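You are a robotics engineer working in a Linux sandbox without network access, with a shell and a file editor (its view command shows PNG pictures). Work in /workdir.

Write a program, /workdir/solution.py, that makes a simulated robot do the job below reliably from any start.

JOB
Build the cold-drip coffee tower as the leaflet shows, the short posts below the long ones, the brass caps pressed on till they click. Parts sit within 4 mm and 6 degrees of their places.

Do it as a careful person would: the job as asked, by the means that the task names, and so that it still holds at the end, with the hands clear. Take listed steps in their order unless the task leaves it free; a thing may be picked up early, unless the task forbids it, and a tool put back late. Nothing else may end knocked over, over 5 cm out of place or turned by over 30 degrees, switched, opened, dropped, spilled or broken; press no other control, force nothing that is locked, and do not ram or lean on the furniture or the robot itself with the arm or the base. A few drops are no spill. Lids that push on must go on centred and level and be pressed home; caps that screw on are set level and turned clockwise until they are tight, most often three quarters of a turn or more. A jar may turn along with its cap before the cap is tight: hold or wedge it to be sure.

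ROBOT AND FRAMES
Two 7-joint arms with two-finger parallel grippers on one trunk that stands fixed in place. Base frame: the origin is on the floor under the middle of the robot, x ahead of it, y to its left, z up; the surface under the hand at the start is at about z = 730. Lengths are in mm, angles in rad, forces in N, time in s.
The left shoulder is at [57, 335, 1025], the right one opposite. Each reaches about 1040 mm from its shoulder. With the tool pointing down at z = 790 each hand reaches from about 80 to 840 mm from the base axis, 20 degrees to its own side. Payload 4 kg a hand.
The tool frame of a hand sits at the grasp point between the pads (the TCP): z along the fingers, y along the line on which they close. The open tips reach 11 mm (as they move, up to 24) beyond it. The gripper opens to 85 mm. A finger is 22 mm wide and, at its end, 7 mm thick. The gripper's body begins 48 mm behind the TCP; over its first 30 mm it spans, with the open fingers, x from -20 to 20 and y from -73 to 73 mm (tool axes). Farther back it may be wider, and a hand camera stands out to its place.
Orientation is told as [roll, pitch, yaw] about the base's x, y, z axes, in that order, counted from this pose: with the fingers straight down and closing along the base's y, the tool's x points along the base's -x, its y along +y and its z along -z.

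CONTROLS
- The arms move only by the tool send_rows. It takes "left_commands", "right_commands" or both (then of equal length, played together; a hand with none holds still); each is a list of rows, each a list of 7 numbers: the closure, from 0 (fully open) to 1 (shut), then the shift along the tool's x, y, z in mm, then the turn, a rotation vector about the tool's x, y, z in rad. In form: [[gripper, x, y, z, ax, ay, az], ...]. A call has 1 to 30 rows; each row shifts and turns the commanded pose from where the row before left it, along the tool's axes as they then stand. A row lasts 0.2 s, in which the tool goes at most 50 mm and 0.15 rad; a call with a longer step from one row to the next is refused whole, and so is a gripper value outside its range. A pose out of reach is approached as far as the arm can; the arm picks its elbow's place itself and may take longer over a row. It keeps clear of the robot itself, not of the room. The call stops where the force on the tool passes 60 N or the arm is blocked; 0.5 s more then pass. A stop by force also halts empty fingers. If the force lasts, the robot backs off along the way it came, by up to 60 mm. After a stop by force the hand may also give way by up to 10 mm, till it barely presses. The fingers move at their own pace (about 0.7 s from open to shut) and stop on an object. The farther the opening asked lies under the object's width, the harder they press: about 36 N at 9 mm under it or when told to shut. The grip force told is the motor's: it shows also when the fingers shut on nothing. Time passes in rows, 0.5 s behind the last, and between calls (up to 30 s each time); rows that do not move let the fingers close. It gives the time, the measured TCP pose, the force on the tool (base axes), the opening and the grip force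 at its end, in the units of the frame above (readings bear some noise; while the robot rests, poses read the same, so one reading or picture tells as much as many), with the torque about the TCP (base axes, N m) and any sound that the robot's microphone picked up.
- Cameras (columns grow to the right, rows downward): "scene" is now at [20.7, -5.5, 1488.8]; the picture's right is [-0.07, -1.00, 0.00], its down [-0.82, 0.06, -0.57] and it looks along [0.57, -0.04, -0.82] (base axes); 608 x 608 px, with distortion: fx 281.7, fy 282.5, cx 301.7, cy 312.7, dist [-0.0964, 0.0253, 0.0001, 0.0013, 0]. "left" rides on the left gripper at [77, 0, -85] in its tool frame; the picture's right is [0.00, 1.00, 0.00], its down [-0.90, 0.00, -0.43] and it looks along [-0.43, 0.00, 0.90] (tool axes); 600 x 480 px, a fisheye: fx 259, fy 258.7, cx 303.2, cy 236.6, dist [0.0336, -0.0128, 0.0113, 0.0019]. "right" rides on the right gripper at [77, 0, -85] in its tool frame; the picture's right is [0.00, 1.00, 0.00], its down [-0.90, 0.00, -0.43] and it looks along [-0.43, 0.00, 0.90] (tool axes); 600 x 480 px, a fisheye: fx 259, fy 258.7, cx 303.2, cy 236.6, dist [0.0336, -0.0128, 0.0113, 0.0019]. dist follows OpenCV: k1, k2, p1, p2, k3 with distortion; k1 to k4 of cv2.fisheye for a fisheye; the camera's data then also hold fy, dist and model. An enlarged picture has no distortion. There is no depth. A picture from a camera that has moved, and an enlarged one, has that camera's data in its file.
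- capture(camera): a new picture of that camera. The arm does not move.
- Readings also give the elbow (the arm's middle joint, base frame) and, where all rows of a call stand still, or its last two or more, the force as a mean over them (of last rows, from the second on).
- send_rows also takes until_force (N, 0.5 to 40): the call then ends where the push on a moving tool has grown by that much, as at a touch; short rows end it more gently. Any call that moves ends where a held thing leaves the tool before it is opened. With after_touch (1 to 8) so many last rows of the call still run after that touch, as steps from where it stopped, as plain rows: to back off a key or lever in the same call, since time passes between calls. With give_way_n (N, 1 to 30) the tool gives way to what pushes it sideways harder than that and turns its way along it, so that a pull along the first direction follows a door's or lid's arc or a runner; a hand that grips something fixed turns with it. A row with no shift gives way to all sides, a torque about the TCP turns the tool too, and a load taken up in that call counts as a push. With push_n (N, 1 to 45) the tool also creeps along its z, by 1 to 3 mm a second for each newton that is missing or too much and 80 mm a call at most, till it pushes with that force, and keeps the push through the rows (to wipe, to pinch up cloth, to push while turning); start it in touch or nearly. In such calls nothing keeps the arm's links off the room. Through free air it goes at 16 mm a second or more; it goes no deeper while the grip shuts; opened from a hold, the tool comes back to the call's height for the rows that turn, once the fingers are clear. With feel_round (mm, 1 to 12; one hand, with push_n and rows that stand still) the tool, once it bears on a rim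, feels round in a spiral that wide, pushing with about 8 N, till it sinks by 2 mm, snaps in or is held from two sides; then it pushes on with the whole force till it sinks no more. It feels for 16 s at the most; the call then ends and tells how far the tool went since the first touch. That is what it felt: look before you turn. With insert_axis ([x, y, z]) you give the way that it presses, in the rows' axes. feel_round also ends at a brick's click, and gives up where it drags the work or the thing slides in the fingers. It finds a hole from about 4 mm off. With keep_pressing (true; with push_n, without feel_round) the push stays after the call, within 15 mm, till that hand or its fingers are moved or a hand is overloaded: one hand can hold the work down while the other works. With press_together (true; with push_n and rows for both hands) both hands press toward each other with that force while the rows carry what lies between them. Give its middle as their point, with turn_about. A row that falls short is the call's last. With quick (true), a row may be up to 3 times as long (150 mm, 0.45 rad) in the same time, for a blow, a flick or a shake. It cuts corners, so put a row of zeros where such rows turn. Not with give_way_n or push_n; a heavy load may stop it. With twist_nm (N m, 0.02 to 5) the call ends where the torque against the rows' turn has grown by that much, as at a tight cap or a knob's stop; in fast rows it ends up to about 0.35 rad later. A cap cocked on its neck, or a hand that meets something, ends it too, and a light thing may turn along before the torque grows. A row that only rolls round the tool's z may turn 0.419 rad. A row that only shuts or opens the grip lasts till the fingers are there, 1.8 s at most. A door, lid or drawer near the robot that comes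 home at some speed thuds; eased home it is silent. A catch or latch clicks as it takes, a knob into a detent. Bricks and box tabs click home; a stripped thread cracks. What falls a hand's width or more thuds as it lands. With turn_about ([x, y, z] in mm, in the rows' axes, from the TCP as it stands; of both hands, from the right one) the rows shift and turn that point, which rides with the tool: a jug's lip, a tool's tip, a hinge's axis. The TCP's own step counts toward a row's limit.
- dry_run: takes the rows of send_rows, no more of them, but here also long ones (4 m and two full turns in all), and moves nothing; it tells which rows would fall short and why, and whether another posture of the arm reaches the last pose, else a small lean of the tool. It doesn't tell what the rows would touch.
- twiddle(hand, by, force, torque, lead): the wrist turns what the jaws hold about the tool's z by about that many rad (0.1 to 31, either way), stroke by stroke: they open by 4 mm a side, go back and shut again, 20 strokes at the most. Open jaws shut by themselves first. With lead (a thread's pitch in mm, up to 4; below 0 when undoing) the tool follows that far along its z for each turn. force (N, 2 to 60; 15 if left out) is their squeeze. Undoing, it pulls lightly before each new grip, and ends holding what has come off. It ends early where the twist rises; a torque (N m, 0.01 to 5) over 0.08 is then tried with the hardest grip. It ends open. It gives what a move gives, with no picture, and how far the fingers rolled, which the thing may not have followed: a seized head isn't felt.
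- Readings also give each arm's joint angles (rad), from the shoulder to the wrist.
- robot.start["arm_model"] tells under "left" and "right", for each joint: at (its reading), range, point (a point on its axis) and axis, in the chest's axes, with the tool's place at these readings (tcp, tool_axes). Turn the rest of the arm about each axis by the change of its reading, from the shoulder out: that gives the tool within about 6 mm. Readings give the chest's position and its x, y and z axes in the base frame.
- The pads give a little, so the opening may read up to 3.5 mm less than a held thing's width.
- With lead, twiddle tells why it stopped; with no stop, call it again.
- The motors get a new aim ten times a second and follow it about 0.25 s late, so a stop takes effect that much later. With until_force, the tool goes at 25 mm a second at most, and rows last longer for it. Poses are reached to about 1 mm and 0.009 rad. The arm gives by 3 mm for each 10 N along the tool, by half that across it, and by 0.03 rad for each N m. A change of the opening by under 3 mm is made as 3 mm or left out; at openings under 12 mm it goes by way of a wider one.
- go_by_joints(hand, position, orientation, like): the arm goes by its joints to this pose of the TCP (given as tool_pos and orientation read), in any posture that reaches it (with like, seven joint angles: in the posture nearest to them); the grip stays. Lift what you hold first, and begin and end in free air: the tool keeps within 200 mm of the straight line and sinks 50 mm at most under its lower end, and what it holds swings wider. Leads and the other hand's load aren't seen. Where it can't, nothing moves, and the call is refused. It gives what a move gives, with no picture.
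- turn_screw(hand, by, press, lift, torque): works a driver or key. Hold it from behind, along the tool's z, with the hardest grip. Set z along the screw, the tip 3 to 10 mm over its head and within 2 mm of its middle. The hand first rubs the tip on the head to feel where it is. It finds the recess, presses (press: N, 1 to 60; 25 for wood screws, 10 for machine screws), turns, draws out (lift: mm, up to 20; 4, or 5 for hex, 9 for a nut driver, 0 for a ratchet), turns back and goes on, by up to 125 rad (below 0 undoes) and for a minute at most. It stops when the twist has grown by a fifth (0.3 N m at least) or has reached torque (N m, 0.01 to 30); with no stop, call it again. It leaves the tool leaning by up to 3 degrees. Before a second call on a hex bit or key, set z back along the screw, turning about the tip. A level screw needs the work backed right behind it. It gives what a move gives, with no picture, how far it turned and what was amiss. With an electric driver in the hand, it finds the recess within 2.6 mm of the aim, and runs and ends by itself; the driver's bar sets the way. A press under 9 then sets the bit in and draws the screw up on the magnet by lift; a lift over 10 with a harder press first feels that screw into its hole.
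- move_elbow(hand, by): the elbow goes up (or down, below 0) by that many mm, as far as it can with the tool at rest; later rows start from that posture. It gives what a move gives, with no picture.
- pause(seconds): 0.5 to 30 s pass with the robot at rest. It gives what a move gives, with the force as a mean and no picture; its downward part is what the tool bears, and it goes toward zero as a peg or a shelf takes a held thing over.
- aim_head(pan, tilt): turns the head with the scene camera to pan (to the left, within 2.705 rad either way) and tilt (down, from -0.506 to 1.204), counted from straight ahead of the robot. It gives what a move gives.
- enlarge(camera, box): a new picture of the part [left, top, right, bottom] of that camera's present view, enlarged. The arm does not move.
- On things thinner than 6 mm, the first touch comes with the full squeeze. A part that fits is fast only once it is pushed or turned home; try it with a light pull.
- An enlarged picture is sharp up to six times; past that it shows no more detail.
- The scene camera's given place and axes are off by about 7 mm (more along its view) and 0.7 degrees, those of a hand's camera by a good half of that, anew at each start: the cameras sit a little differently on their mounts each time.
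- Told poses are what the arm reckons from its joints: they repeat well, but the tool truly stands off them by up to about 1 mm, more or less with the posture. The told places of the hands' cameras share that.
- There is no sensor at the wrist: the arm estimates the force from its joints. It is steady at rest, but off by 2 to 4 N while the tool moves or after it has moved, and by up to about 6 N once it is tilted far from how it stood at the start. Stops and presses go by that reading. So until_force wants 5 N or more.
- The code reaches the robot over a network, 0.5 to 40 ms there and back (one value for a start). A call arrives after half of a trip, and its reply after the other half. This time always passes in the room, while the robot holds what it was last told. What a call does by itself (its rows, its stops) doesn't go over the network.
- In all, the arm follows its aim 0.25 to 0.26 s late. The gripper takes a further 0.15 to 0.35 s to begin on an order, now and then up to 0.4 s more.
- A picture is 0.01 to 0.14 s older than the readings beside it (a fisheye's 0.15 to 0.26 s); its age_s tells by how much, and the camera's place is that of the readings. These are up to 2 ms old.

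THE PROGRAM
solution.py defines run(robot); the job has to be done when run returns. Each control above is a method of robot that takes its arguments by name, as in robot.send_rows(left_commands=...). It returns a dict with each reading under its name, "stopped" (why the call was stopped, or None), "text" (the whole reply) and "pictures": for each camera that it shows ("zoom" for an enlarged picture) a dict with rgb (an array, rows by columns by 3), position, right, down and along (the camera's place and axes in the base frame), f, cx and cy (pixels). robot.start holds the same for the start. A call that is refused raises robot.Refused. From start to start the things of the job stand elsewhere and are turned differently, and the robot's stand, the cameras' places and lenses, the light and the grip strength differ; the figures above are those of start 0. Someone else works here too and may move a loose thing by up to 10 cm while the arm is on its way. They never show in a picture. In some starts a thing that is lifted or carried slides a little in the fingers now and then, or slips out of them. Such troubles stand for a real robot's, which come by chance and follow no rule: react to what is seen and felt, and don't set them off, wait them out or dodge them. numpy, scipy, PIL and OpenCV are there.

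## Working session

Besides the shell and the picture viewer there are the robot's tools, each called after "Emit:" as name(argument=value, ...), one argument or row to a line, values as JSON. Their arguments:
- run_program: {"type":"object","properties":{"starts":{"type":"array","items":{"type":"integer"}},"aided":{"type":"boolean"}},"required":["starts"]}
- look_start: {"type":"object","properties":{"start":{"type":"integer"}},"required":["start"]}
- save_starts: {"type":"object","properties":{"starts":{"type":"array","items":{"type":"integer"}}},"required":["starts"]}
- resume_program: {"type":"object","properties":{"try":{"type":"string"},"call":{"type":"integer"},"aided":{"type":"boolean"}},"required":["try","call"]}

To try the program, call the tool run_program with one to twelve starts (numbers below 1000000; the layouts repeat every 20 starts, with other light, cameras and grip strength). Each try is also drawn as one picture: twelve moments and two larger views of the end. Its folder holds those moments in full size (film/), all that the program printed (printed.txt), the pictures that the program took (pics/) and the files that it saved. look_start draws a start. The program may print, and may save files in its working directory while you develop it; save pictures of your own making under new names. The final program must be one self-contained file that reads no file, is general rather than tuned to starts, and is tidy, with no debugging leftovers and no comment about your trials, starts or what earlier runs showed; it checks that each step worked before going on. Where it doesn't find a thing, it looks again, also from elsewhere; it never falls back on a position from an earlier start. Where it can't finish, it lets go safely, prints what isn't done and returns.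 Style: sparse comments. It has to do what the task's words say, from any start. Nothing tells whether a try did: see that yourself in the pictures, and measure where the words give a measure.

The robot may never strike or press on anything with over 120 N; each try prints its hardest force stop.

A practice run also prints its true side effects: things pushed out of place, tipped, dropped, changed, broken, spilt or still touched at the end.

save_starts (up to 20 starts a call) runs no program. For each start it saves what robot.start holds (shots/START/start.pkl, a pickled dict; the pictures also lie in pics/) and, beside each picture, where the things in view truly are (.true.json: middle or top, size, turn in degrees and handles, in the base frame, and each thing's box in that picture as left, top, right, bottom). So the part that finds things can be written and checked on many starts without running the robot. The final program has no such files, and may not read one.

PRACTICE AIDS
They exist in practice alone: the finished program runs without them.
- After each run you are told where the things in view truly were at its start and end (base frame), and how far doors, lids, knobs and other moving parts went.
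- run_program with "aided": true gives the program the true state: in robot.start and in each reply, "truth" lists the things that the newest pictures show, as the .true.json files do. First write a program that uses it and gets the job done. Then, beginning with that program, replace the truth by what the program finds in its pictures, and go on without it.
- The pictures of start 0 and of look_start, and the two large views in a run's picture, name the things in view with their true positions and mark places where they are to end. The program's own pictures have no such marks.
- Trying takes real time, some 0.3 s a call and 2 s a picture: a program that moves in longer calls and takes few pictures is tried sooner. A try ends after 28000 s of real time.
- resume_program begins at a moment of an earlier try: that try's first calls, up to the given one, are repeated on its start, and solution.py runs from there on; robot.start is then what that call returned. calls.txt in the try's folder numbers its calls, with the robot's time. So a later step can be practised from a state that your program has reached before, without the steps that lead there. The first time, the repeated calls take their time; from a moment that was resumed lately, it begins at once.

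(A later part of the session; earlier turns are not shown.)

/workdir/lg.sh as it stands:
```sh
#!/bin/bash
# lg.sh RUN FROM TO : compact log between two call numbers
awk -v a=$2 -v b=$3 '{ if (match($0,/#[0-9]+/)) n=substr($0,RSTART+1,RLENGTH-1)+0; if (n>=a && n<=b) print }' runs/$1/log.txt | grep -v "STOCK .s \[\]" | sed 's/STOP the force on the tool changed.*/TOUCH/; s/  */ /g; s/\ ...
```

```bash
cd /workdir && ./lg.sh 031_start118 335 352 200; echo ...; ./lg.sh 031_start118 405 420 200; echo ...; ./lg.sh 031_start118 575 595 200; cat show.py
```

```text
 #335 l joints at [701.8 458.9 1305.7] F [-1 1 0] gap 0.0 g29 
 #336 r joints at [569.2 -146.2 1088 ] F [-1 0 2] gap 26.2 g0 
 STOCK 1s ['long post [593 -450 740] lying']
 #338 r joints at [558.8 -450 905.5] F [-1 -1 3] gap 26.2 g0 
 #339 r rows1 [0 0 0] at [558.8 -450.2 906.3] F [0 1 1] gap 85.0 g0 
 #341 r joints at [713.3 -295.7 1306.1] F [-4 1 1] gap 85.0 g0 
 #342 l joints at [596.3 -183 1136.8] F [0 -1 1] gap 0.0 g28 
 #343 l joints at [515.1 -315.9 809.1] F [0 -1 2] gap 0.0 g29 
 #344 l rows1 [0 0 0] at [514.9 -316.1 809.4] F [0 -1 2] gap 85.0 g0 
 #346 l joints at [510.3 -383.2 1022.8] F [1 -1 0] gap 85.0 g0 
 #347 l joints at [776.9 -6.2 1139.2] F [0 -1 1] gap 85.0 g0 
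 #348 l joints at [702.1 458.3 1305 ] F [-2 1 1] gap 85.0 g0 
 #349 r joints at [496.6 -450 880.2] F [-1 0 2] gap 85.0 g0 
 #350 r rows1 [0 0 0] at [496.8 -449.9 880.3] F [-1 0 2] gap 85.0 g0 
 !! PIN [340, 345, 351] 11s 340 long post [533 -438.9 762.1] moved [-143.5 11.3 22.1] rot [0 0 -178.2] 0.38 ERR [-28.1 -341.3 -183.9] tilt 0/90
!! call 351 Trouble: the long post is not where it was.
STATE 9_2 call 351 real 1409
...
 #406 r joints at [567.9 -456 906.2] F [1 0 3] gap 85.0 g0 
 #407 r rows1 [0 0 0] at [568.1 -455.8 906.5] F [1 0 2] gap 85.0 g0 
 #409 r joints at [713.5 -295.9 1305.4] F [-4 0 2] gap 85.0 g0 
 #410 l joints at [644.8 -180.9 1064.6] F [-1 0 2] gap 85.0 g0 
 #411 l joints at [520.5 -337.9 809 ] F [1 -1 2] gap 85.0 g0 
 #412 l rows1 [0 0 0] at [520.2 -338.8 809.2] F [1 0 2] gap 85.0 g0 
 #414 l joints at [511.8 -401 1033.3] F [0 0 0] gap 85.0 g0 
 #415 l joints at [777.2 -18.8 1147.9] F [-2 -2 2] gap 85.0 g0 
 #416 l joints at [701.2 458.4 1305.8] F [-2 0 1] gap 85.0 g0 
 #417 r joints at [645.9 -389.7 880.3] F [-1 1 0] gap 85.0 g0 
 #418 r rows1 [0 0 0] at [645.8 -389.7 880.2] F [-1 1 0] gap 85.0 g0 
 !! PIN [408, 413, 419] 13s 408 long post [528.3 -438.5 763.6] moved [-149.2 8.2 23.6] rot [0 0 163.9] 0.35 ERR [-32.7 -340.8 -182.4] tilt 0/90
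!! call 419 Trouble: the long post is not where it was.
STATE 9_3 call 419 real 1692
...
 #575 r joints at [466.8 -449.9 942.3] F [-2 0 2] gap 85.0 g0 
 #576 r rows1 [0 0 0] at [467.2 -449.8 942.2] F [-2 -1 2] gap 85.0 g0 
 !! PIN [567, 572, 577] 11s 567 long post [530.6 -439.3 763.8] moved [-154.2 36.8 23.8] rot [0 0 -160.2] 0.42 ERR [-30.4 -341.6 -182.2] tilt 0/90
PLAN long post [531 -439 764] right cost 49.5 w20 lean 60 head -127 SPARE [551 237] tilt 0 36s
 #578 r joints at [553.4 -319.9 855.5] F [2 -2 0] gap 85.0 g0 
 #579 r joints at [592.7 -374.1 826.5] F [0 1 -1] gap 85.0 g0 
 #580 r rows1 [0 0 0] at [592.5 -374.2 827.2] F [0 1 -1] gap 33.9 g0 
 locate 581 long post [540.3 -436.2 763.8] moved [9.7 3.1 0 ] rot [0 0 0.3] 0.58 ERR [-20.7 -338.1 -182.2] tilt 0/90
PLAN long post [540 -436 764] right cost 55.9 w20 lean 90 head -87 SPARE [565 154] tilt 90 23s
 #582 r joints at [643.4 -410.3 916.1] F [0 0 2] gap 33.9 g0 
 #583 r joints at [583.2 -364.5 833.9] F [0 1 1] gap 33.9 g0 
 #584 r rows1 [0 0 0] at [582.9 -364.8 833.5] F [0 0 1] gap 33.9 g0 
 locate 585 long post [532.6 -435.7 763.8] moved [-7.7 0.5 0 ] rot [0 0 -0.1] 0.61 ERR [-28.4 -337.8 -182.2] tilt 0/90
 #586 r rows4 [-7.6 -0.5 54.5] at [576.3 -403.5 795.3] F [-2 2 2] gap 33.9 g0 
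 settle 587 long post [532.9 -435.4 763.8] moved [0.3 0.3 0 ] rot [0 0 0.3] 0.54 ERR [-28.2 -337.1 -182.2] tilt 0/90
 #588 r rows5 [0.2 -0.3 24.7] [8] at [577.1 -420.1 777.7] F [0 3 2] gap 33.9 g0 
 #589 r rows1 [0 0 0] at [577.1 -420.2 777.7] F [0 3 2] gap 0.0 g28 
 #591 r rows1 [0 0 0] at [577.1 -420.2 777.7] F [0 3 2] gap 33.9 g0 
 #592 r rows5 [0 0 -60] at [575.4 -377 819.9] F [0 0 1] gap 33.9 g0 
!! call 592 Trouble: the fingers did not close on the long post.
STATE 9_5 call 592 real 2520
 #594 r joints at [714 -296 1305.7] F [-3 1 2] gap 33.9 g0 
 SCENE 604
"""show.py RUN n n n ... : draws the fits on those views (n+ = no overlay)"""
from viz import *
import sys,glob
def items(f):
    with open(f,'rb') as g:
        while True:
            try: yield pickle.load(g)
            except EOFError: return
def rundir(r): return sorted(glob.glob('/workdir/runs/%s*'%r))[-1]
def views(r):
    out={}
    for d in items(rundir(r)+'/views.pkl'): out[d['n']]=d
    return out
def view(d):
    p=dict(d['pic']);p['rgb']=cv2.imdecode(p['rgb'],1);v=View(p,d['fix'],d['balls'].astype(float));v.tool=d['tool'];v.parts=[Part(SH[n],f) for n,f in d['parts']];return v
if __name__=='__main__':
    V=views(sys.argv[1]);F=list(items(rundir(sys.argv[1])+'/fits.pkl'));ims=[]
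    for a in sys.argv[2:]:
        n=int(a.strip('+'));v=view(V[n]);ps=[Part(SH[f[1]],f[3]) for f in F if n in f[0]] if '+' not in a else []
        oth=[p for p in v.parts if not any(q.shape is p.shape and np.linalg.norm(q.frame[:3,3]-p.frame[:3,3])<30 for q in ps)]
        ims.append(draw(v,ps,oth+ps,stretch=True))
    mont('my/a.png',ims,min(3,len(ims)))
```

```bash
cd /workdir && python3 show.py 031_start118 567+ 572+ 577+ 581 585 587
```

```text
(no output)
```

View /workdir/my/a.png

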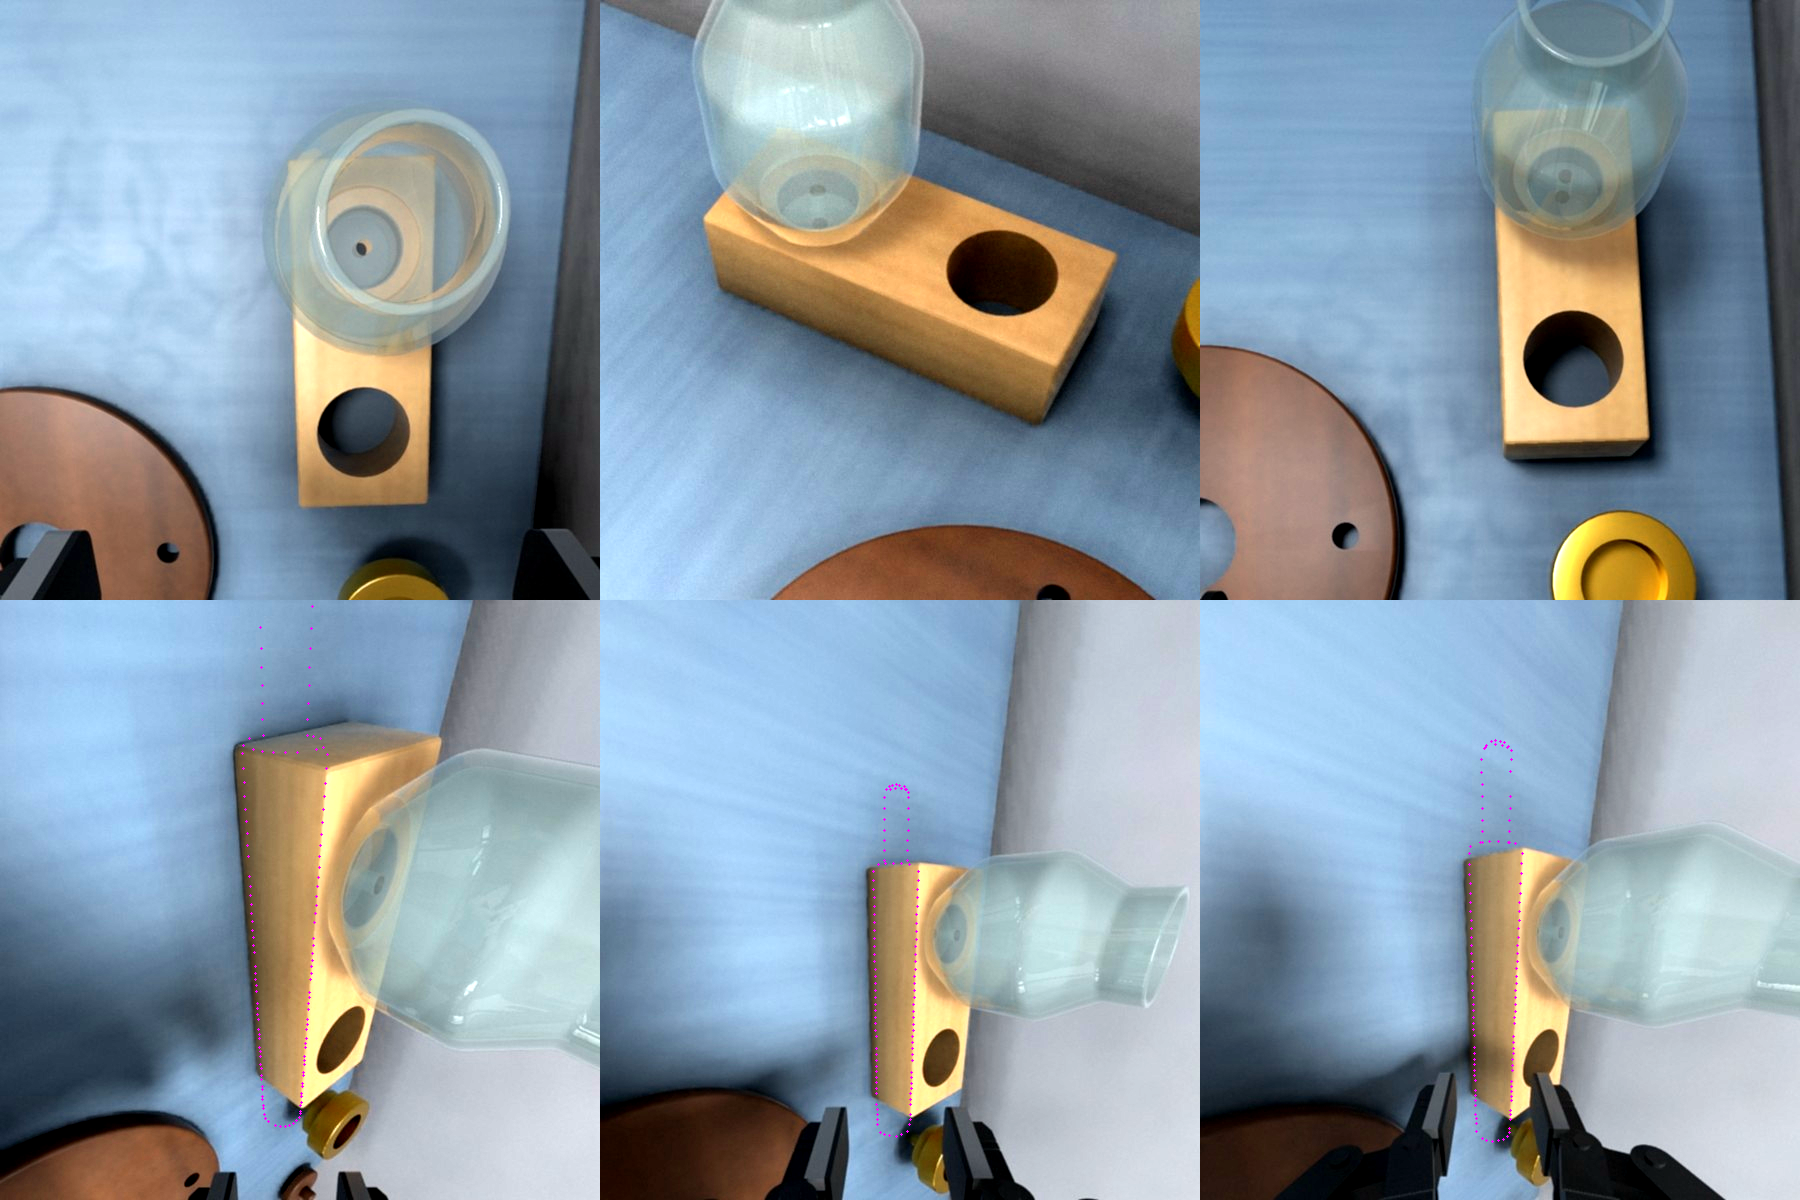

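```bash
cd /workdir && cat src/5_finding.py
```

```text
# ---------------------------------------------------------------- finding things on the table

PLAN_STEP = 4.0
PLAN = np.stack(np.meshgrid(np.arange(180, 1400, PLAN_STEP), np.arange(-800, 800, PLAN_STEP), TABLE_Z,
                            indexing='ij'), -1)[:, :, 0]


def above(value, limit, softness):
    return 0.5 + 0.5 * np.tanh((value - limit) / softness)


def materials(view):
    """How much each pixel looks like each material, judged against the table's blue."""
    colours = log_colours(cv2.GaussianBlur(np.float32(view.picture['rgb']), (0, 0), 1.2))
    pixels = view.project(PLAN)
    seen = sample(colours, pixels)[view.shows(pixels)]
    seen = seen[seen[:, 2] > np.percentile(seen[:, 2], 30)]
    blue = seen[:, 1] - seen[:, 0]
    red, blue, light = np.moveaxis(colours - np.median(seen[blue > np.percentile(blue, 80)], 0), -1, 0)
    warm, yellow = above(red, 0.25, 0.05), above(-blue, 1.05 * red, 0.07)
    brass = above(-blue, 0.62, 0.08) * above(-blue, 1.5 * red, 0.1)
    table = above(blue - red, -0.17, 0.05)
    size = int(0.12 * view.picture['f']) | 1
    around = cv2.blur(table * blue, (size, size)) / (cv2.blur(table, (size, size)) + 1e-3)
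    return {'table': table, 'dark': warm * (1 - yellow), 'pale': warm * yellow * (1 - brass), 'brass': brass,
            'white': (1 - table) * (1 - warm) * above(light, 0.1, 0.1),
            'glass': above(around - blue, 0.025, 0.025) * above(blue - red, -0.26, 0.04)}


def largest_patch(mask, opening):
    mask = cv2.morphologyEx(mask.astype(np.uint8), cv2.MORPH_OPEN, np.ones((opening, opening), np.uint8))
    count, labels, stats, _ = cv2.connectedComponentsWithStats(mask)
    if count < 2:
        return np.zeros((0, 2), np.float32)
    return np.float32(PLAN[labels == 1 + stats[1:, cv2.CC_STAT_AREA].argmax()][:, :2])


def on_plan(view, image):
    pixels = view.project(PLAN)
    return sample(np.float32(image), pixels) * view.shows(pixels)


def find_table(view):
    """The middle of the table's top as a pose, and its half sizes."""
    patch = largest_patch(cv2.blur(on_plan(view, materials(view)['table']), (3, 3)) > 0.5, 3)
    if len(patch) * PLAN_STEP ** 2 < 1e5:
        raise Trouble('the table is not in sight')
    yaw = (np.radians(cv2.minAreaRect(patch)[2]) + np.pi / 4) % (np.pi / 2) - np.pi / 4
    local = patch @ turn(2, yaw)[:2, :2]
    low, high = np.percentile(local, [0.2, 99.8], axis=0)
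    low[0] = np.percentile(local[(local[:, 1] < low[1] + 60) | (local[:, 1] > high[1] - 60), 0], 0.5)
    return spun(yaw) @ pose([*(low + high) / 2, TABLE_Z]), (high - low) / 2 + PLAN_STEP / 2


def within(frame, half, points, margin=0.0):
    return (np.abs(carry(inverse(frame), points)[..., :2]) < half[:2] + margin).all(-1)


def find_leaflet(view, table):
    """A box round the standing leaflet, or None."""
    white = cv2.morphologyEx(on_plan(view, materials(view)['white']), cv2.MORPH_CLOSE, np.ones((9, 9))) > 0.4
    patch = largest_patch(white & within(*table, PLAN, -10), 3)
    if len(patch) * PLAN_STEP ** 2 < 6000:
        return None
    corners = cv2.convexHull(patch)[:, 0]
    sides = np.roll(corners, -1, 0) - corners
    sides = unit(sides[np.abs(sides[:, 1]) > 2 * np.abs(sides[:, 0])])
    axes = [turn(2, np.arctan(-x / y)) for x, y in sides]
    front = min(axes, key=lambda a: (patch @ a[:2, 0]).mean() - (patch @ a[:2, 0]).min())
    local = patch @ front[:2, :2]
    foot = local[:, 0].min()
    left, right = np.percentile(local[local[:, 0] < foot + 80, 1], [100, 0])
    return pose(front @ [foot + 95, (left + right) / 2, TABLE_Z], front), np.array([103, (left - right) / 2 + 10, 320])


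RACK_SLOTS = [(shape, np.array([x, y, 14.0]))
              for shape, x in ((LONG_POST, 30), (SHORT_POST, -30)) for y in (-60, 0, 60)]
RACK_HALF, BLOCK_HALF = np.array([55, 85, 14.0]), np.array([70, 32, 38.0])
BLOCK_HOLE, FLASK_RISE, VALVE_RISE = 37.0, 26.0, 6.0
FULL_TURN = np.arange(0, 2 * np.pi, np.pi / 10)


class Finder:
    """Looks for shapes in one view; what has been found is blanked out for later searches."""
    STEP = 2.5

    def __init__(self, view, table, leaflet):
        self.view, self.found = view, []
        self.maps, self.edges = materials(view), edge_field(view, 0.9, 1.2)
        self.wood = self.maps['pale'] + self.maps['brass']
        x, y = (np.arange(-half, half, self.STEP) for half in table[1])
        self.grid = np.stack(np.meshgrid(x, y, 0, indexing='ij'), -1)[:, :, 0]
        self.table = table[0]
        self.places = carry(self.table, self.grid.reshape(-1, 3))
        if leaflet:
            frame, (deep, wide, high) = leaflet
            wedge = [(x, y, z) for y in np.linspace(10 - wide, wide - 10, 9)
                     for x, z in ((8 - deep, 0), (0, high), (deep - 8, 0))]
            self.blank(carry(frame, np.array(wedge)), self.maps)

    def blank(self, points, materials_):
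        shadow = cv2.convexHull(np.int32(np.clip(self.view.project(points), -5000, 5000)))
        for name in materials_:
            cv2.fillConvexPoly(self.maps[name], shadow, 0)

    def claim(self, part):
        self.found.append(part)
        covered = [name for name in self.maps if (name == 'glass') == (part.shape.material == 'glass')]
        for radius, low, high in part.shape.hull:
            rims = np.vstack([circle(radius + 1, z, 8)[0] for z in (low, high)])
            self.blank(carry(part.frame, rims), covered)

    def read(self, image, points):
        pixels = self.view.project(points.reshape(-1, 3))
        values = [sample(image, some[None])[0] for some in np.array_split(pixels, len(pixels) // 30000 + 1)]
        return (np.concatenate(values) * self.view.shows(pixels)).reshape(points.shape[:-1])

    def nearby(self, image, points, reach):
        """The mean of an image round each point."""
        size = 2 * int(reach * self.view.scale(points.mean(0))) + 1
        return self.read(cv2.blur(image, (size, size)), points)

    def scores(self, shape, rest, places):
        """Fit of colour and outline for a shape that rests so at each of the places."""
        scores, probes = np.zeros(len(places)), carry(rest, shape.balls()[:, :3])
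        material = self.maps[shape.material]
        some = np.flatnonzero(self.nearby(material, places + probes.mean(0), shape.radius) > 0.08)
        for other in self.found:
            if not is_lying(other.frame):
                room = other.shape.radius + min(shape.radius, 23) - 5
                some = some[(np.linalg.norm(places[some, :2] - other.frame[:2, 3], axis=1) > room)
                            | (np.abs(places[some, 2] - other.middle[2]) > other.shape.height / 2 + 30)]
        if not len(some):
            return scores
        colour = self.read(material, places[some, None] + probes[::1 + len(probes) // 50]).mean(1)
        some, colour = some[colour > 0.25], colour[colour > 0.25]
        tiles = np.round(places[some, :2] / 70) @ [1, 1000]
        for tile in np.unique(tiles):
            frames, tint = shifted(rest, places[some[tiles == tile]]), colour[tiles == tile]
            points, tangents = outline(shape, frames[tint.argmax()], self.view, spacing=10)
            if len(points) >= 8:
                scores[some[tiles == tile]] = match(self.view, self.edges, frames, points, tangents) * np.sqrt(tint)
        return scores

    def best(self, shape, rests, places, false_spots=()):
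        """The best score and pose among all these resting poses and places; spots that have misled count less."""
        found, trust = [(0.0, None)], np.ones(len(places))
        for spot in false_spots:
            trust[np.linalg.norm(places[:, :2] - spot[:2], axis=1) < 12] *= 0.55
        for rest in rests if len(places) else ():
            scores = self.scores(shape, rest, places) * trust
            found.append((scores.max(), shifted(rest, places[scores.argmax()])))
        return max(found, key=lambda f: f[0])

    def denies(self, part, others):
        """Whether the part's place is in plain sight and the part is not there."""
        clear, whole = (len(outline(part.shape, part.frame, self.view, some)[0]) for some in (others, ()))
        framed = self.view.shows(self.view.project(carry(part.frame, part.shape.balls()[:, :3])), 10).all()
        past_fingers = in_sight(self.view.eye, part.middle[None], self.view.balls)[0]
        if not framed or not past_fingers or clear < max(0.7 * whole, 8):
            return False
        middle = part.middle * [1, 1, 0]
        score, _ = self.best(part.shape, [shifted(part.frame, -middle)], middle + level_grid(7.5, 2.5))
        return score < 0.8 * part.shape.telling

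    def rack(self, slots):
        """The best score and pose of the rack, going by the posts in these slots."""
        maps = {shape: np.float32(self.scores(shape, pose(slot * UP), self.places)).reshape(self.grid.shape[:2])
                for shape, slot in dict(slots).items()}
        found = []
        for yaw in np.arange(0, 2 * np.pi, 0.03):
            total = sum(cv2.warpAffine(maps[shape], np.c_[np.eye(2), -(turn(2, yaw) @ slot)[1::-1] / self.STEP],
                                       self.grid.shape[1::-1]) for shape, slot in slots)
            place = self.grid.reshape(-1, 3)[total.argmax()]
            found.append((total.max() / len(slots), self.table @ pose(place, turn(2, yaw))))
        return max(found, key=lambda f: f[0])

    def block(self, flask):
        """The pose of the block that the flask stands in; the flask is at its +x end."""
        frames = pose([*flask.frame[:2, 3], TABLE_Z]) @ spun(np.arange(0, 2 * np.pi, 0.03)) @ pose([-BLOCK_HOLE, 0, 0])
        long, wide, high = BLOCK_HALF
        sides = [(x, y, high) for x in np.arange(-long, 10, 5) for y in (-wide, wide)]
        end = [(-long, y, high) for y in np.arange(-wide, wide, 5)]
        points, tangents = np.array(sides + end), np.array([(1, 0, 0)] * len(sides) + [(0, 1, 0)] * len(end))
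        wood = self.read(self.wood, carry(frames, np.vstack([points * [0.9, 0.8, z] for z in (0.2, 1)]))).mean(1)
        return frames[(wood + 0.5 * match(self.view, self.edges, frames, points, tangents)).argmax()]


class Room:
    """What is known of the table and the things on it."""
    ORDER = [BASE, SHELF, SHELF, VALVE, FILTER, STOPPER, FLASK, CYLINDER, CARAFE, CAP, CAP, CAP]

    def __init__(self):
        self.table = self.leaflet = self.rack = self.block = None
        self.posts = [Part(shape, None, lost=True) for shape, _ in RACK_SLOTS]
        self.parts = self.posts + [Part(shape, None, lost=True) for shape in self.ORDER]
        self.base = self.parts[len(self.posts)]
        self.false_spots = {part.shape: [] for part in self.parts}      # where a close look did not find such a part
        self.hunches = {}                                               # each lost part's best score and pose so far

    def standing(self, *but):
        return [p for p in self.parts if not p.lost and not p.held and p not in but]

    def furnish(self, view):
        self.table = find_table(view)
        self.leaflet = find_leaflet(view, self.table)

    def obstacles(self, *but, arms=np.zeros((0, 4)), top=True):
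        frame, (deep, wide) = self.table
        wall = frame @ pose([0, -wide - 508, 0])
        boxes = [(wall, [2000, 500, 2000]), (wall @ spun(-0.012), [2000, 500, 2000]),
                 (frame @ pose([deep + 500, 0, 0]), [500, 2000, 2000]),
                 (frame @ pose([0, wide + 520, -300]), [deep, 500, 330]), (pose([-20, 0, 900]), [130, 190, 700])]
        boxes += [(frame @ pose([0, 0, -50]), [deep, wide, 50])] if top else []
        boxes += [self.leaflet] if self.leaflet else []
        boxes += [box for box in ((self.rack, RACK_HALF), (self.block, BLOCK_HALF)) if box[0] is not None]
        cylinders = [(p.frame, *c) for p in self.standing(*but) for c in p.shape.hull]
        pegs = [] if self.base.frame is None else list(self.base.frame @ pose(POST_PLACES + BASE_TOP * UP))
        pegs += [] if self.rack is None else [self.rack @ pose(slot) for _, slot in RACK_SLOTS]
        return Obstacles(boxes, cylinders + [(peg, 5, 0, PEG_LENGTH) for peg in pegs], arms)

    def tops(self):
        """The places on the base, the shelves and the rack where a dropped part may lie."""
        disc = level_grid(85, Finder.STEP)
        tops = [carry(p.frame, disc + UP * (BASE_TOP if p is self.base else SHELF_THICKNESS))
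                for p in self.standing() if p.shape.flat]
        if self.rack is not None:
            board = level_grid(102, Finder.STEP)
            tops.append(carry(self.rack, board[within(pose(), RACK_HALF, board)] + UP * RACK_HALF[2]))
        return np.vstack([np.zeros((0, 3)), *tops])

    def tower(self):
        """The base and the short posts on it as one part."""
        posts = [Body(post_profile(100), carry(inverse(self.base.frame), p.frame[None, :3, 3])[0])
                 for p in self.posts if p.built and p.shape is SHORT_POST]
        hull = [(BASE.radius, 0, 120)] if posts else BASE.hull
        return Part(replace(BASE, bodies=BASE.bodies + posts, hull=hull), self.base.frame)

    def put(self, part, frame, rough=False):
        """Notes where a part has been found; the base takes along what is built on it."""
        if part is self.base and part.frame is not None:
            frame = turned_like(frame, part.frame)
            for other in self.parts:
                if other.built:
                    other.frame = frame @ inverse(part.frame) @ other.frame
        part.frame, part.lost, part.rough = frame, False, rough

    def confirm(self, part, frame, fit):
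        """Takes over what a close look has measured, or gives the part up for lost."""
        if fit < part.shape.convincing:
            part.lost = True
            self.false_spots[part.shape].append(part.middle)
            raise Trouble(f'the {part.shape.name} is not where it was')
        part.frame, part.rough = frame, False

    def take_stock(self, view, recheck=True):
        """Searches a wide view for the lost parts and, on a recheck, for those that are not at their places."""
        finder = Finder(view, self.table, self.leaflet)

        def is_doubtful(part):
            loose = not part.held and not part.built
            return loose and (part.lost or (recheck and finder.denies(part, self.standing(part))))

        racked = [(p, slot) for p, slot in zip(self.posts, RACK_SLOTS) if not p.taken]
        if len(racked) > 2 and sum(is_doubtful(p) for p, _ in racked) > 1:
            score, frame = finder.rack([slot for _, slot in racked])
            if score > 0.3:
                self.rack = frame
                for part, (_, slot) in racked:
                    self.put(part, frame @ pose(slot))
        doubtful = [part for part in self.parts if is_doubtful(part)]
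        missing = self.search_all(finder, doubtful, self.standing(*doubtful))
        dropped = [part for part in missing if part.taken]
        if dropped:
            finder = Finder(view, self.table, self.leaflet)
            finder.places = self.tops()
            self.search_all(finder, dropped, [p for p in self.standing(*missing) if not p.shape.flat])
        self.seat_valve()

    def search_all(self, finder, wanted, known):
        """Searches among the known parts for the wanted ones, and gives those still missing."""
        for part in known:
            finder.claim(part)
        for upset in (False, True):
            wanted = [part for part in wanted if not self.search_for(finder, part, upset)]
        return wanted

    def seat_valve(self):
        """A valve that shows at the block's second hole stands in it."""
        valve = next(p for p in self.parts if p.shape is VALVE)
        if self.block is not None and not valve.lost and not valve.taken \
                and apart(valve.frame, self.block @ pose([-BLOCK_HOLE, 0, 0])) < 35:
            valve.frame = raised(valve.frame, TABLE_Z + VALVE_RISE - valve.frame[2, 3])

    def search_for(self, finder, part, upset):
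        """Looks for a part in its usual attitude, or upset; tells whether it was found."""
        shape, places, rests = part.shape, finder.places, resting_poses(part.shape)
        if not part.lost:
            places = places[np.linalg.norm(places[:, :2] - part.middle[:2], axis=1) < 130]
        if not len(places) or (upset and (part.frame is None or shape.flat)):
            return False
        if (shape is CAP) == upset:
            options = [(rests[:1], places)]
            if shape is FLASK:
                on_wood = finder.nearby(finder.wood, places + UP * BLOCK_HALF[2], 40) > 0.12
                options.append(([pose(UP * FLASK_RISE)], places[on_wood]))
            if part in self.posts and self.rack is not None:
                slots = np.vstack([slot + level_grid(2.5, 2.5) for _, slot in RACK_SLOTS])
                options.append((rests[:1], carry(self.rack, slots)))
        else:
            fallen = [spun(yaw) @ rest for rest in rests[1:] for yaw in (FULL_TURN if is_lying(rest) else [0])]
            options = [(fallen, places)]
        found = [finder.best(shape, *option, self.false_spots[shape]) for option in options]
        score, frame = found[-1] if found[-1][0] >= shape.telling else found[0]
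        if score < shape.telling:
            if score > self.hunches.get(part, [0.4 * shape.telling])[0]:
                self.hunches[part] = score, frame
            return False
        if shape.flat:
            frame = match_posts(shape, frame, finder.view, 3, finder.found)
        misled = any(np.linalg.norm(spot - Part(shape, frame).middle) < 25 for spot in self.false_spots[shape])
        self.put(part, frame, rough=part.taken or upset or misled)
        if shape is FLASK and not part.taken and frame[2, 3] > TABLE_Z + 9 and not is_lying(frame):
            self.block = finder.block(part)
        finder.claim(part)
        return True
```

```bash
cd /workdir && cat src/8_surveying.py
```

```text
# ---------------------------------------------------------------- surveying

# The views of the base that calibrate a hand's camera: change of heading, lean, spin, distance.
CALIBRATION_VIEWS = [(0, 0.55, 1, 230), (0, 0.35, 1, 130), (0, 0.3, 0.5, 150), (0, 0.3, 1.5, 150), (-0.6, 0.65, 1, 150)]
HAND_CAMERA_SIGMAS = np.array([3, 3, 6, 0.006, 0.006, 0.006])
SCENE_CAMERA_SIGMAS = np.array([7, 7, 20, 0.012, 0.012, 0.012])


def align(picture, fix, anchors, guesses):
    """The fix of the head's camera that brings measured parts, which it shows near the guesses, onto their places."""
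    for _ in range(5):
        view, sightings = View(picture, fix), []
        for part in anchors:
            seen, fit = settle(Part(part.shape, guesses[part]), view, 5, [], (3, 3, 6, 0, 0, 0.05))
            if fit > 0.5:
                sightings.append((view, part, turned_like(seen, part.frame)))
        if not sightings:
            break
        fix, _, error = calibrate(sightings, SCENE_CAMERA_SIGMAS, 0.01)
        guesses = {part: part.frame for part in anchors}
        if error < 0.12 and len(sightings) == len(anchors):
            break
    return fix


class Surveyor:
    """Calibrates the cameras and keeps the room's contents up to date."""

    def __init__(self, link, room, arms):
        self.link, self.room, self.arms = link, room, arms
        self.scene_fix, self.overview = np.zeros(6), None

    def scene_view(self):
        """The whole table with the arms out of the way, joined from enlargements by the head's camera."""
        for arm in self.arms:
            arm.park()
        self.link.call('aim_head', pan=0, tilt=0.92)
        time.sleep(0.5)
        self.overview = self.link.capture('scene')
        whole = View(self.overview, self.scene_fix)
        if self.room.table is None:
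            self.room.furnish(whole)
        frame, (deep, wide) = self.room.table
        corners = [(x, y, z) for x in (-deep, 0.7 * deep) for y in (-wide, wide) for z in (0, 60)]
        pixels = whole.project(carry(frame, np.array(corners)))
        size, low, high = 0.44 * whole.picture['f'], pixels.min(0) - 4, pixels.max(0) + 4
        u, v = (np.linspace(a + size / 2, b - size / 2, int((b - a) / (0.92 * size)) + 1) for a, b in zip(low, high))
        return View(stitch([self.link.enlarge('scene', np.array([a, b]), size) for a in u for b in v]), self.scene_fix)

    @staticmethod
    def face(arm, target, swing, lean, spin, distance, clearance=45):
        """Points the hand at a target from a distance, or from higher up if need be; tells whether it could."""
        x, y = target[:2] - [59, arm.side * 335]
        axes = leaning(np.arctan2(y, x) + arm.side * swing, lean, spin * np.pi)
        tools, obstacles = raised(backed(pose(target, axes), distance), np.arange(0, 150, 15.0)), arm.obstacles()
        cost, q = arm.postures(tools[:, None], obstacles)
        usable = (cost < 12) & (obstacles.hand_clearance(tools, arm.balls()) > clearance)
        if usable.any():
            arm.travel(q[usable.argmax(), 0])
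        return usable.any()

    def calibrate_hand(self, arm):
        """Finds how the hand's camera sits from views of the base and the shelves, and gives the parts so measured."""
        room, base, sightings = self.room, self.room.base, []
        for stance in CALIBRATION_VIEWS:
            if not self.face(arm, base.frame[:3, 3] + 40 * UP, *stance, clearance=45 if sightings else 75):
                continue
            for part in room.standing():
                if part.shape.flat and unit(part.middle - arm.tool[:3, 3]) @ (arm.tool @ arm.mount)[:3, 2] > 0.55:
                    known = any(part is s[1] for s in sightings)
                    view = arm.look(surround(part, 15 if known else 35), settle=part is base)
                    measure, reach = (settle, 15) if known else (locate, 40)
                    frame, fit = measure(part, view, reach, room.standing(part), (3, 3, 3, 0.01, 0.01, 0.05))
                    if fit > 0.6:
                        part.frame = part.frame if known else pose([*frame[:2, 3], TABLE_Z], turn(2, yaw_of(frame)))
                        sightings.append((view, part, frame))
                    elif part is base and sum(s[1] is base for s in sightings) < 3:
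                        raise Trouble('the base is not where it was')
        if sum(s[1] is base for s in sightings) < 3:
            raise Trouble(f'the {arm.name} camera did not get enough views of the base')
        fix, frames, error = calibrate(sightings, HAND_CAMERA_SIGMAS, 10)
        if error > 0.5:
            raise Trouble(f'the views of the {arm.name} camera do not agree')
        arm.fix, arm.calibrated = fix, True
        for part, frame in frames.items():
            room.put(part, frame)
        return list(frames)

    def calibrate_scene(self, anchors, first_frames):
        """Finds how the head's camera sits from parts that a hand has measured, and takes stock afresh."""
        room, picture = self.room, self.scene_view().picture
        self.scene_fix = align(picture, self.scene_fix, anchors, first_frames)
        for part in room.standing(*anchors):
            part.frame, part.lost = None, True
        room.furnish(View(self.overview, self.scene_fix))
        room.take_stock(View(picture, self.scene_fix))

    def get_ready(self):
        left, right = self.arms
        self.find_base()
        if not left.calibrated:
            first_frames = {part: part.frame for part in self.room.standing()}
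            self.calibrate_scene(self.calibrate_hand(left), first_frames)
        self.calibrate_hand(right)

    def survey(self, wanted):
        """Looks the table over again, and through the hands' cameras while a wanted part stays lost."""
        self.room.hunches = {}
        self.room.take_stock(self.scene_view())
        frame, (deep, wide) = self.room.table
        spots = list(carry(frame, np.array([(x * deep, y * wide, 0) for x in (-0.6, 0.1) for y in (-0.65, 0, 0.65)])))
        spots = [p.middle * [1, 1, 0] + TABLE_Z * UP for p in wanted if p.lost and p.frame is not None] + spots
        for spot in spots:
            for arm in sorted(self.arms, key=lambda arm: -arm.side * spot[1]):
                if any(p.lost for p in wanted) and not arm.load and self.face(arm, spot, 0, 0.6, 1, 270, clearance=75):
                    self.room.take_stock(arm.look(), recheck=False)

    def find_base(self):
        self.survey([self.room.base])
        if self.room.base.lost:
            raise Trouble('the base is nowhere to be seen')

    def hunt(self, part):
        """Searches for a lost part; if no view shows it, looks closely where it fell and at the likeliest spot."""
        last = part.frame
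        self.survey([part])
        guesses = [self.room.hunches[part][1]] if part in self.room.hunches else []
        if part.taken:
            guesses.insert(0, raised(last, TABLE_Z + part.shape.radius / 2 - part.shape.lowest(last)))
        for guess in guesses:
            if part.lost:
                self.room.put(part, guess, rough=True)
                with suppress(Trouble):
                    self.inspect(part)
        if part.lost:
            part.frame = last

    def vantages(self, part):
        """Costs, arms, postures and lines of sight for the places from which a hand can look at a part."""
        axes = np.array([leaning(heading, lean) for heading in SPINS[::2] for lean in (0.2, 0.6, 0.9, 1.15)])
        tools = np.concatenate([backed(pose(part.middle, axes), distance + part.shape.size) for distance in (85, 160)])
        probes, others = carry(part.frame, part.shape.balls()[:, :3]), self.room.standing(part)
        for arm in self.arms:
            obstacles, eyes = arm.obstacles(), (tools @ arm.mount)[:, :3, 3]
            cost, q = arm.postures(tools[:, None], obstacles)
            cost[obstacles.hand_clearance(tools, hand_balls(FULL_GAP)) < 35] = np.inf
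            for k in np.flatnonzero(cost < 14):
                covered, sight = hidden(probes[::1 + len(probes) // 20], eyes[k], others).mean(), eyes[k] - part.middle
                yield cost[k] + 30 * covered + np.linalg.norm(sight) / 40, arm, q[k, 0], unit(sight)

    def inspect(self, part):
        """Measures a roughly known part in close views from three sides."""
        options, views, sights = list(self.vantages(part)), [], []
        frame_points = part.middle + (part.shape.size + 35) * np.vstack([np.eye(3), -np.eye(3)])

        def burden(option):
            cost, arm, posture, sight = option
            sameness = sum(max(0, 0.8 - np.linalg.norm(sight - earlier)) for earlier in sights)
            return cost + 1.5 * np.abs(posture - arm.q).max() + 60 * sameness

        for _ in range(3 if options else 0):
            _, arm, posture, sight = min(options, key=burden)
            arm.travel(posture)
            arm.open_to(FULL_GAP)
            views.append(arm.look(frame_points))
            sights.append(sight)
        others = self.room.standing(part)
        self.room.confirm(part, *pin_down(part, views, others, self.room.obstacles(part)) if views else (None, 0))

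    def measure_base(self):
        """Finds the base, and with it the tower, in a close view by an empty hand."""
        base, tower = self.room.base, self.room.tower()
        others = [p for p in self.room.standing(base) if not (p.built and p.shape is SHORT_POST)]
        for arm in [arm for arm in self.arms if not arm.load]:
            for lean, distance in ((0.8, 200), (1.05, 230), (0.55, 230)):
                if self.face(arm, base.frame[:3, 3] + 40 * UP, 0, lean, 1, distance):
                    frame, fit = locate(tower, arm.look(surround(tower, 35)), 30, others)
                    if fit > 0.5:
                        return self.room.put(base, frame)
        raise Trouble('the base is not where it was')
```

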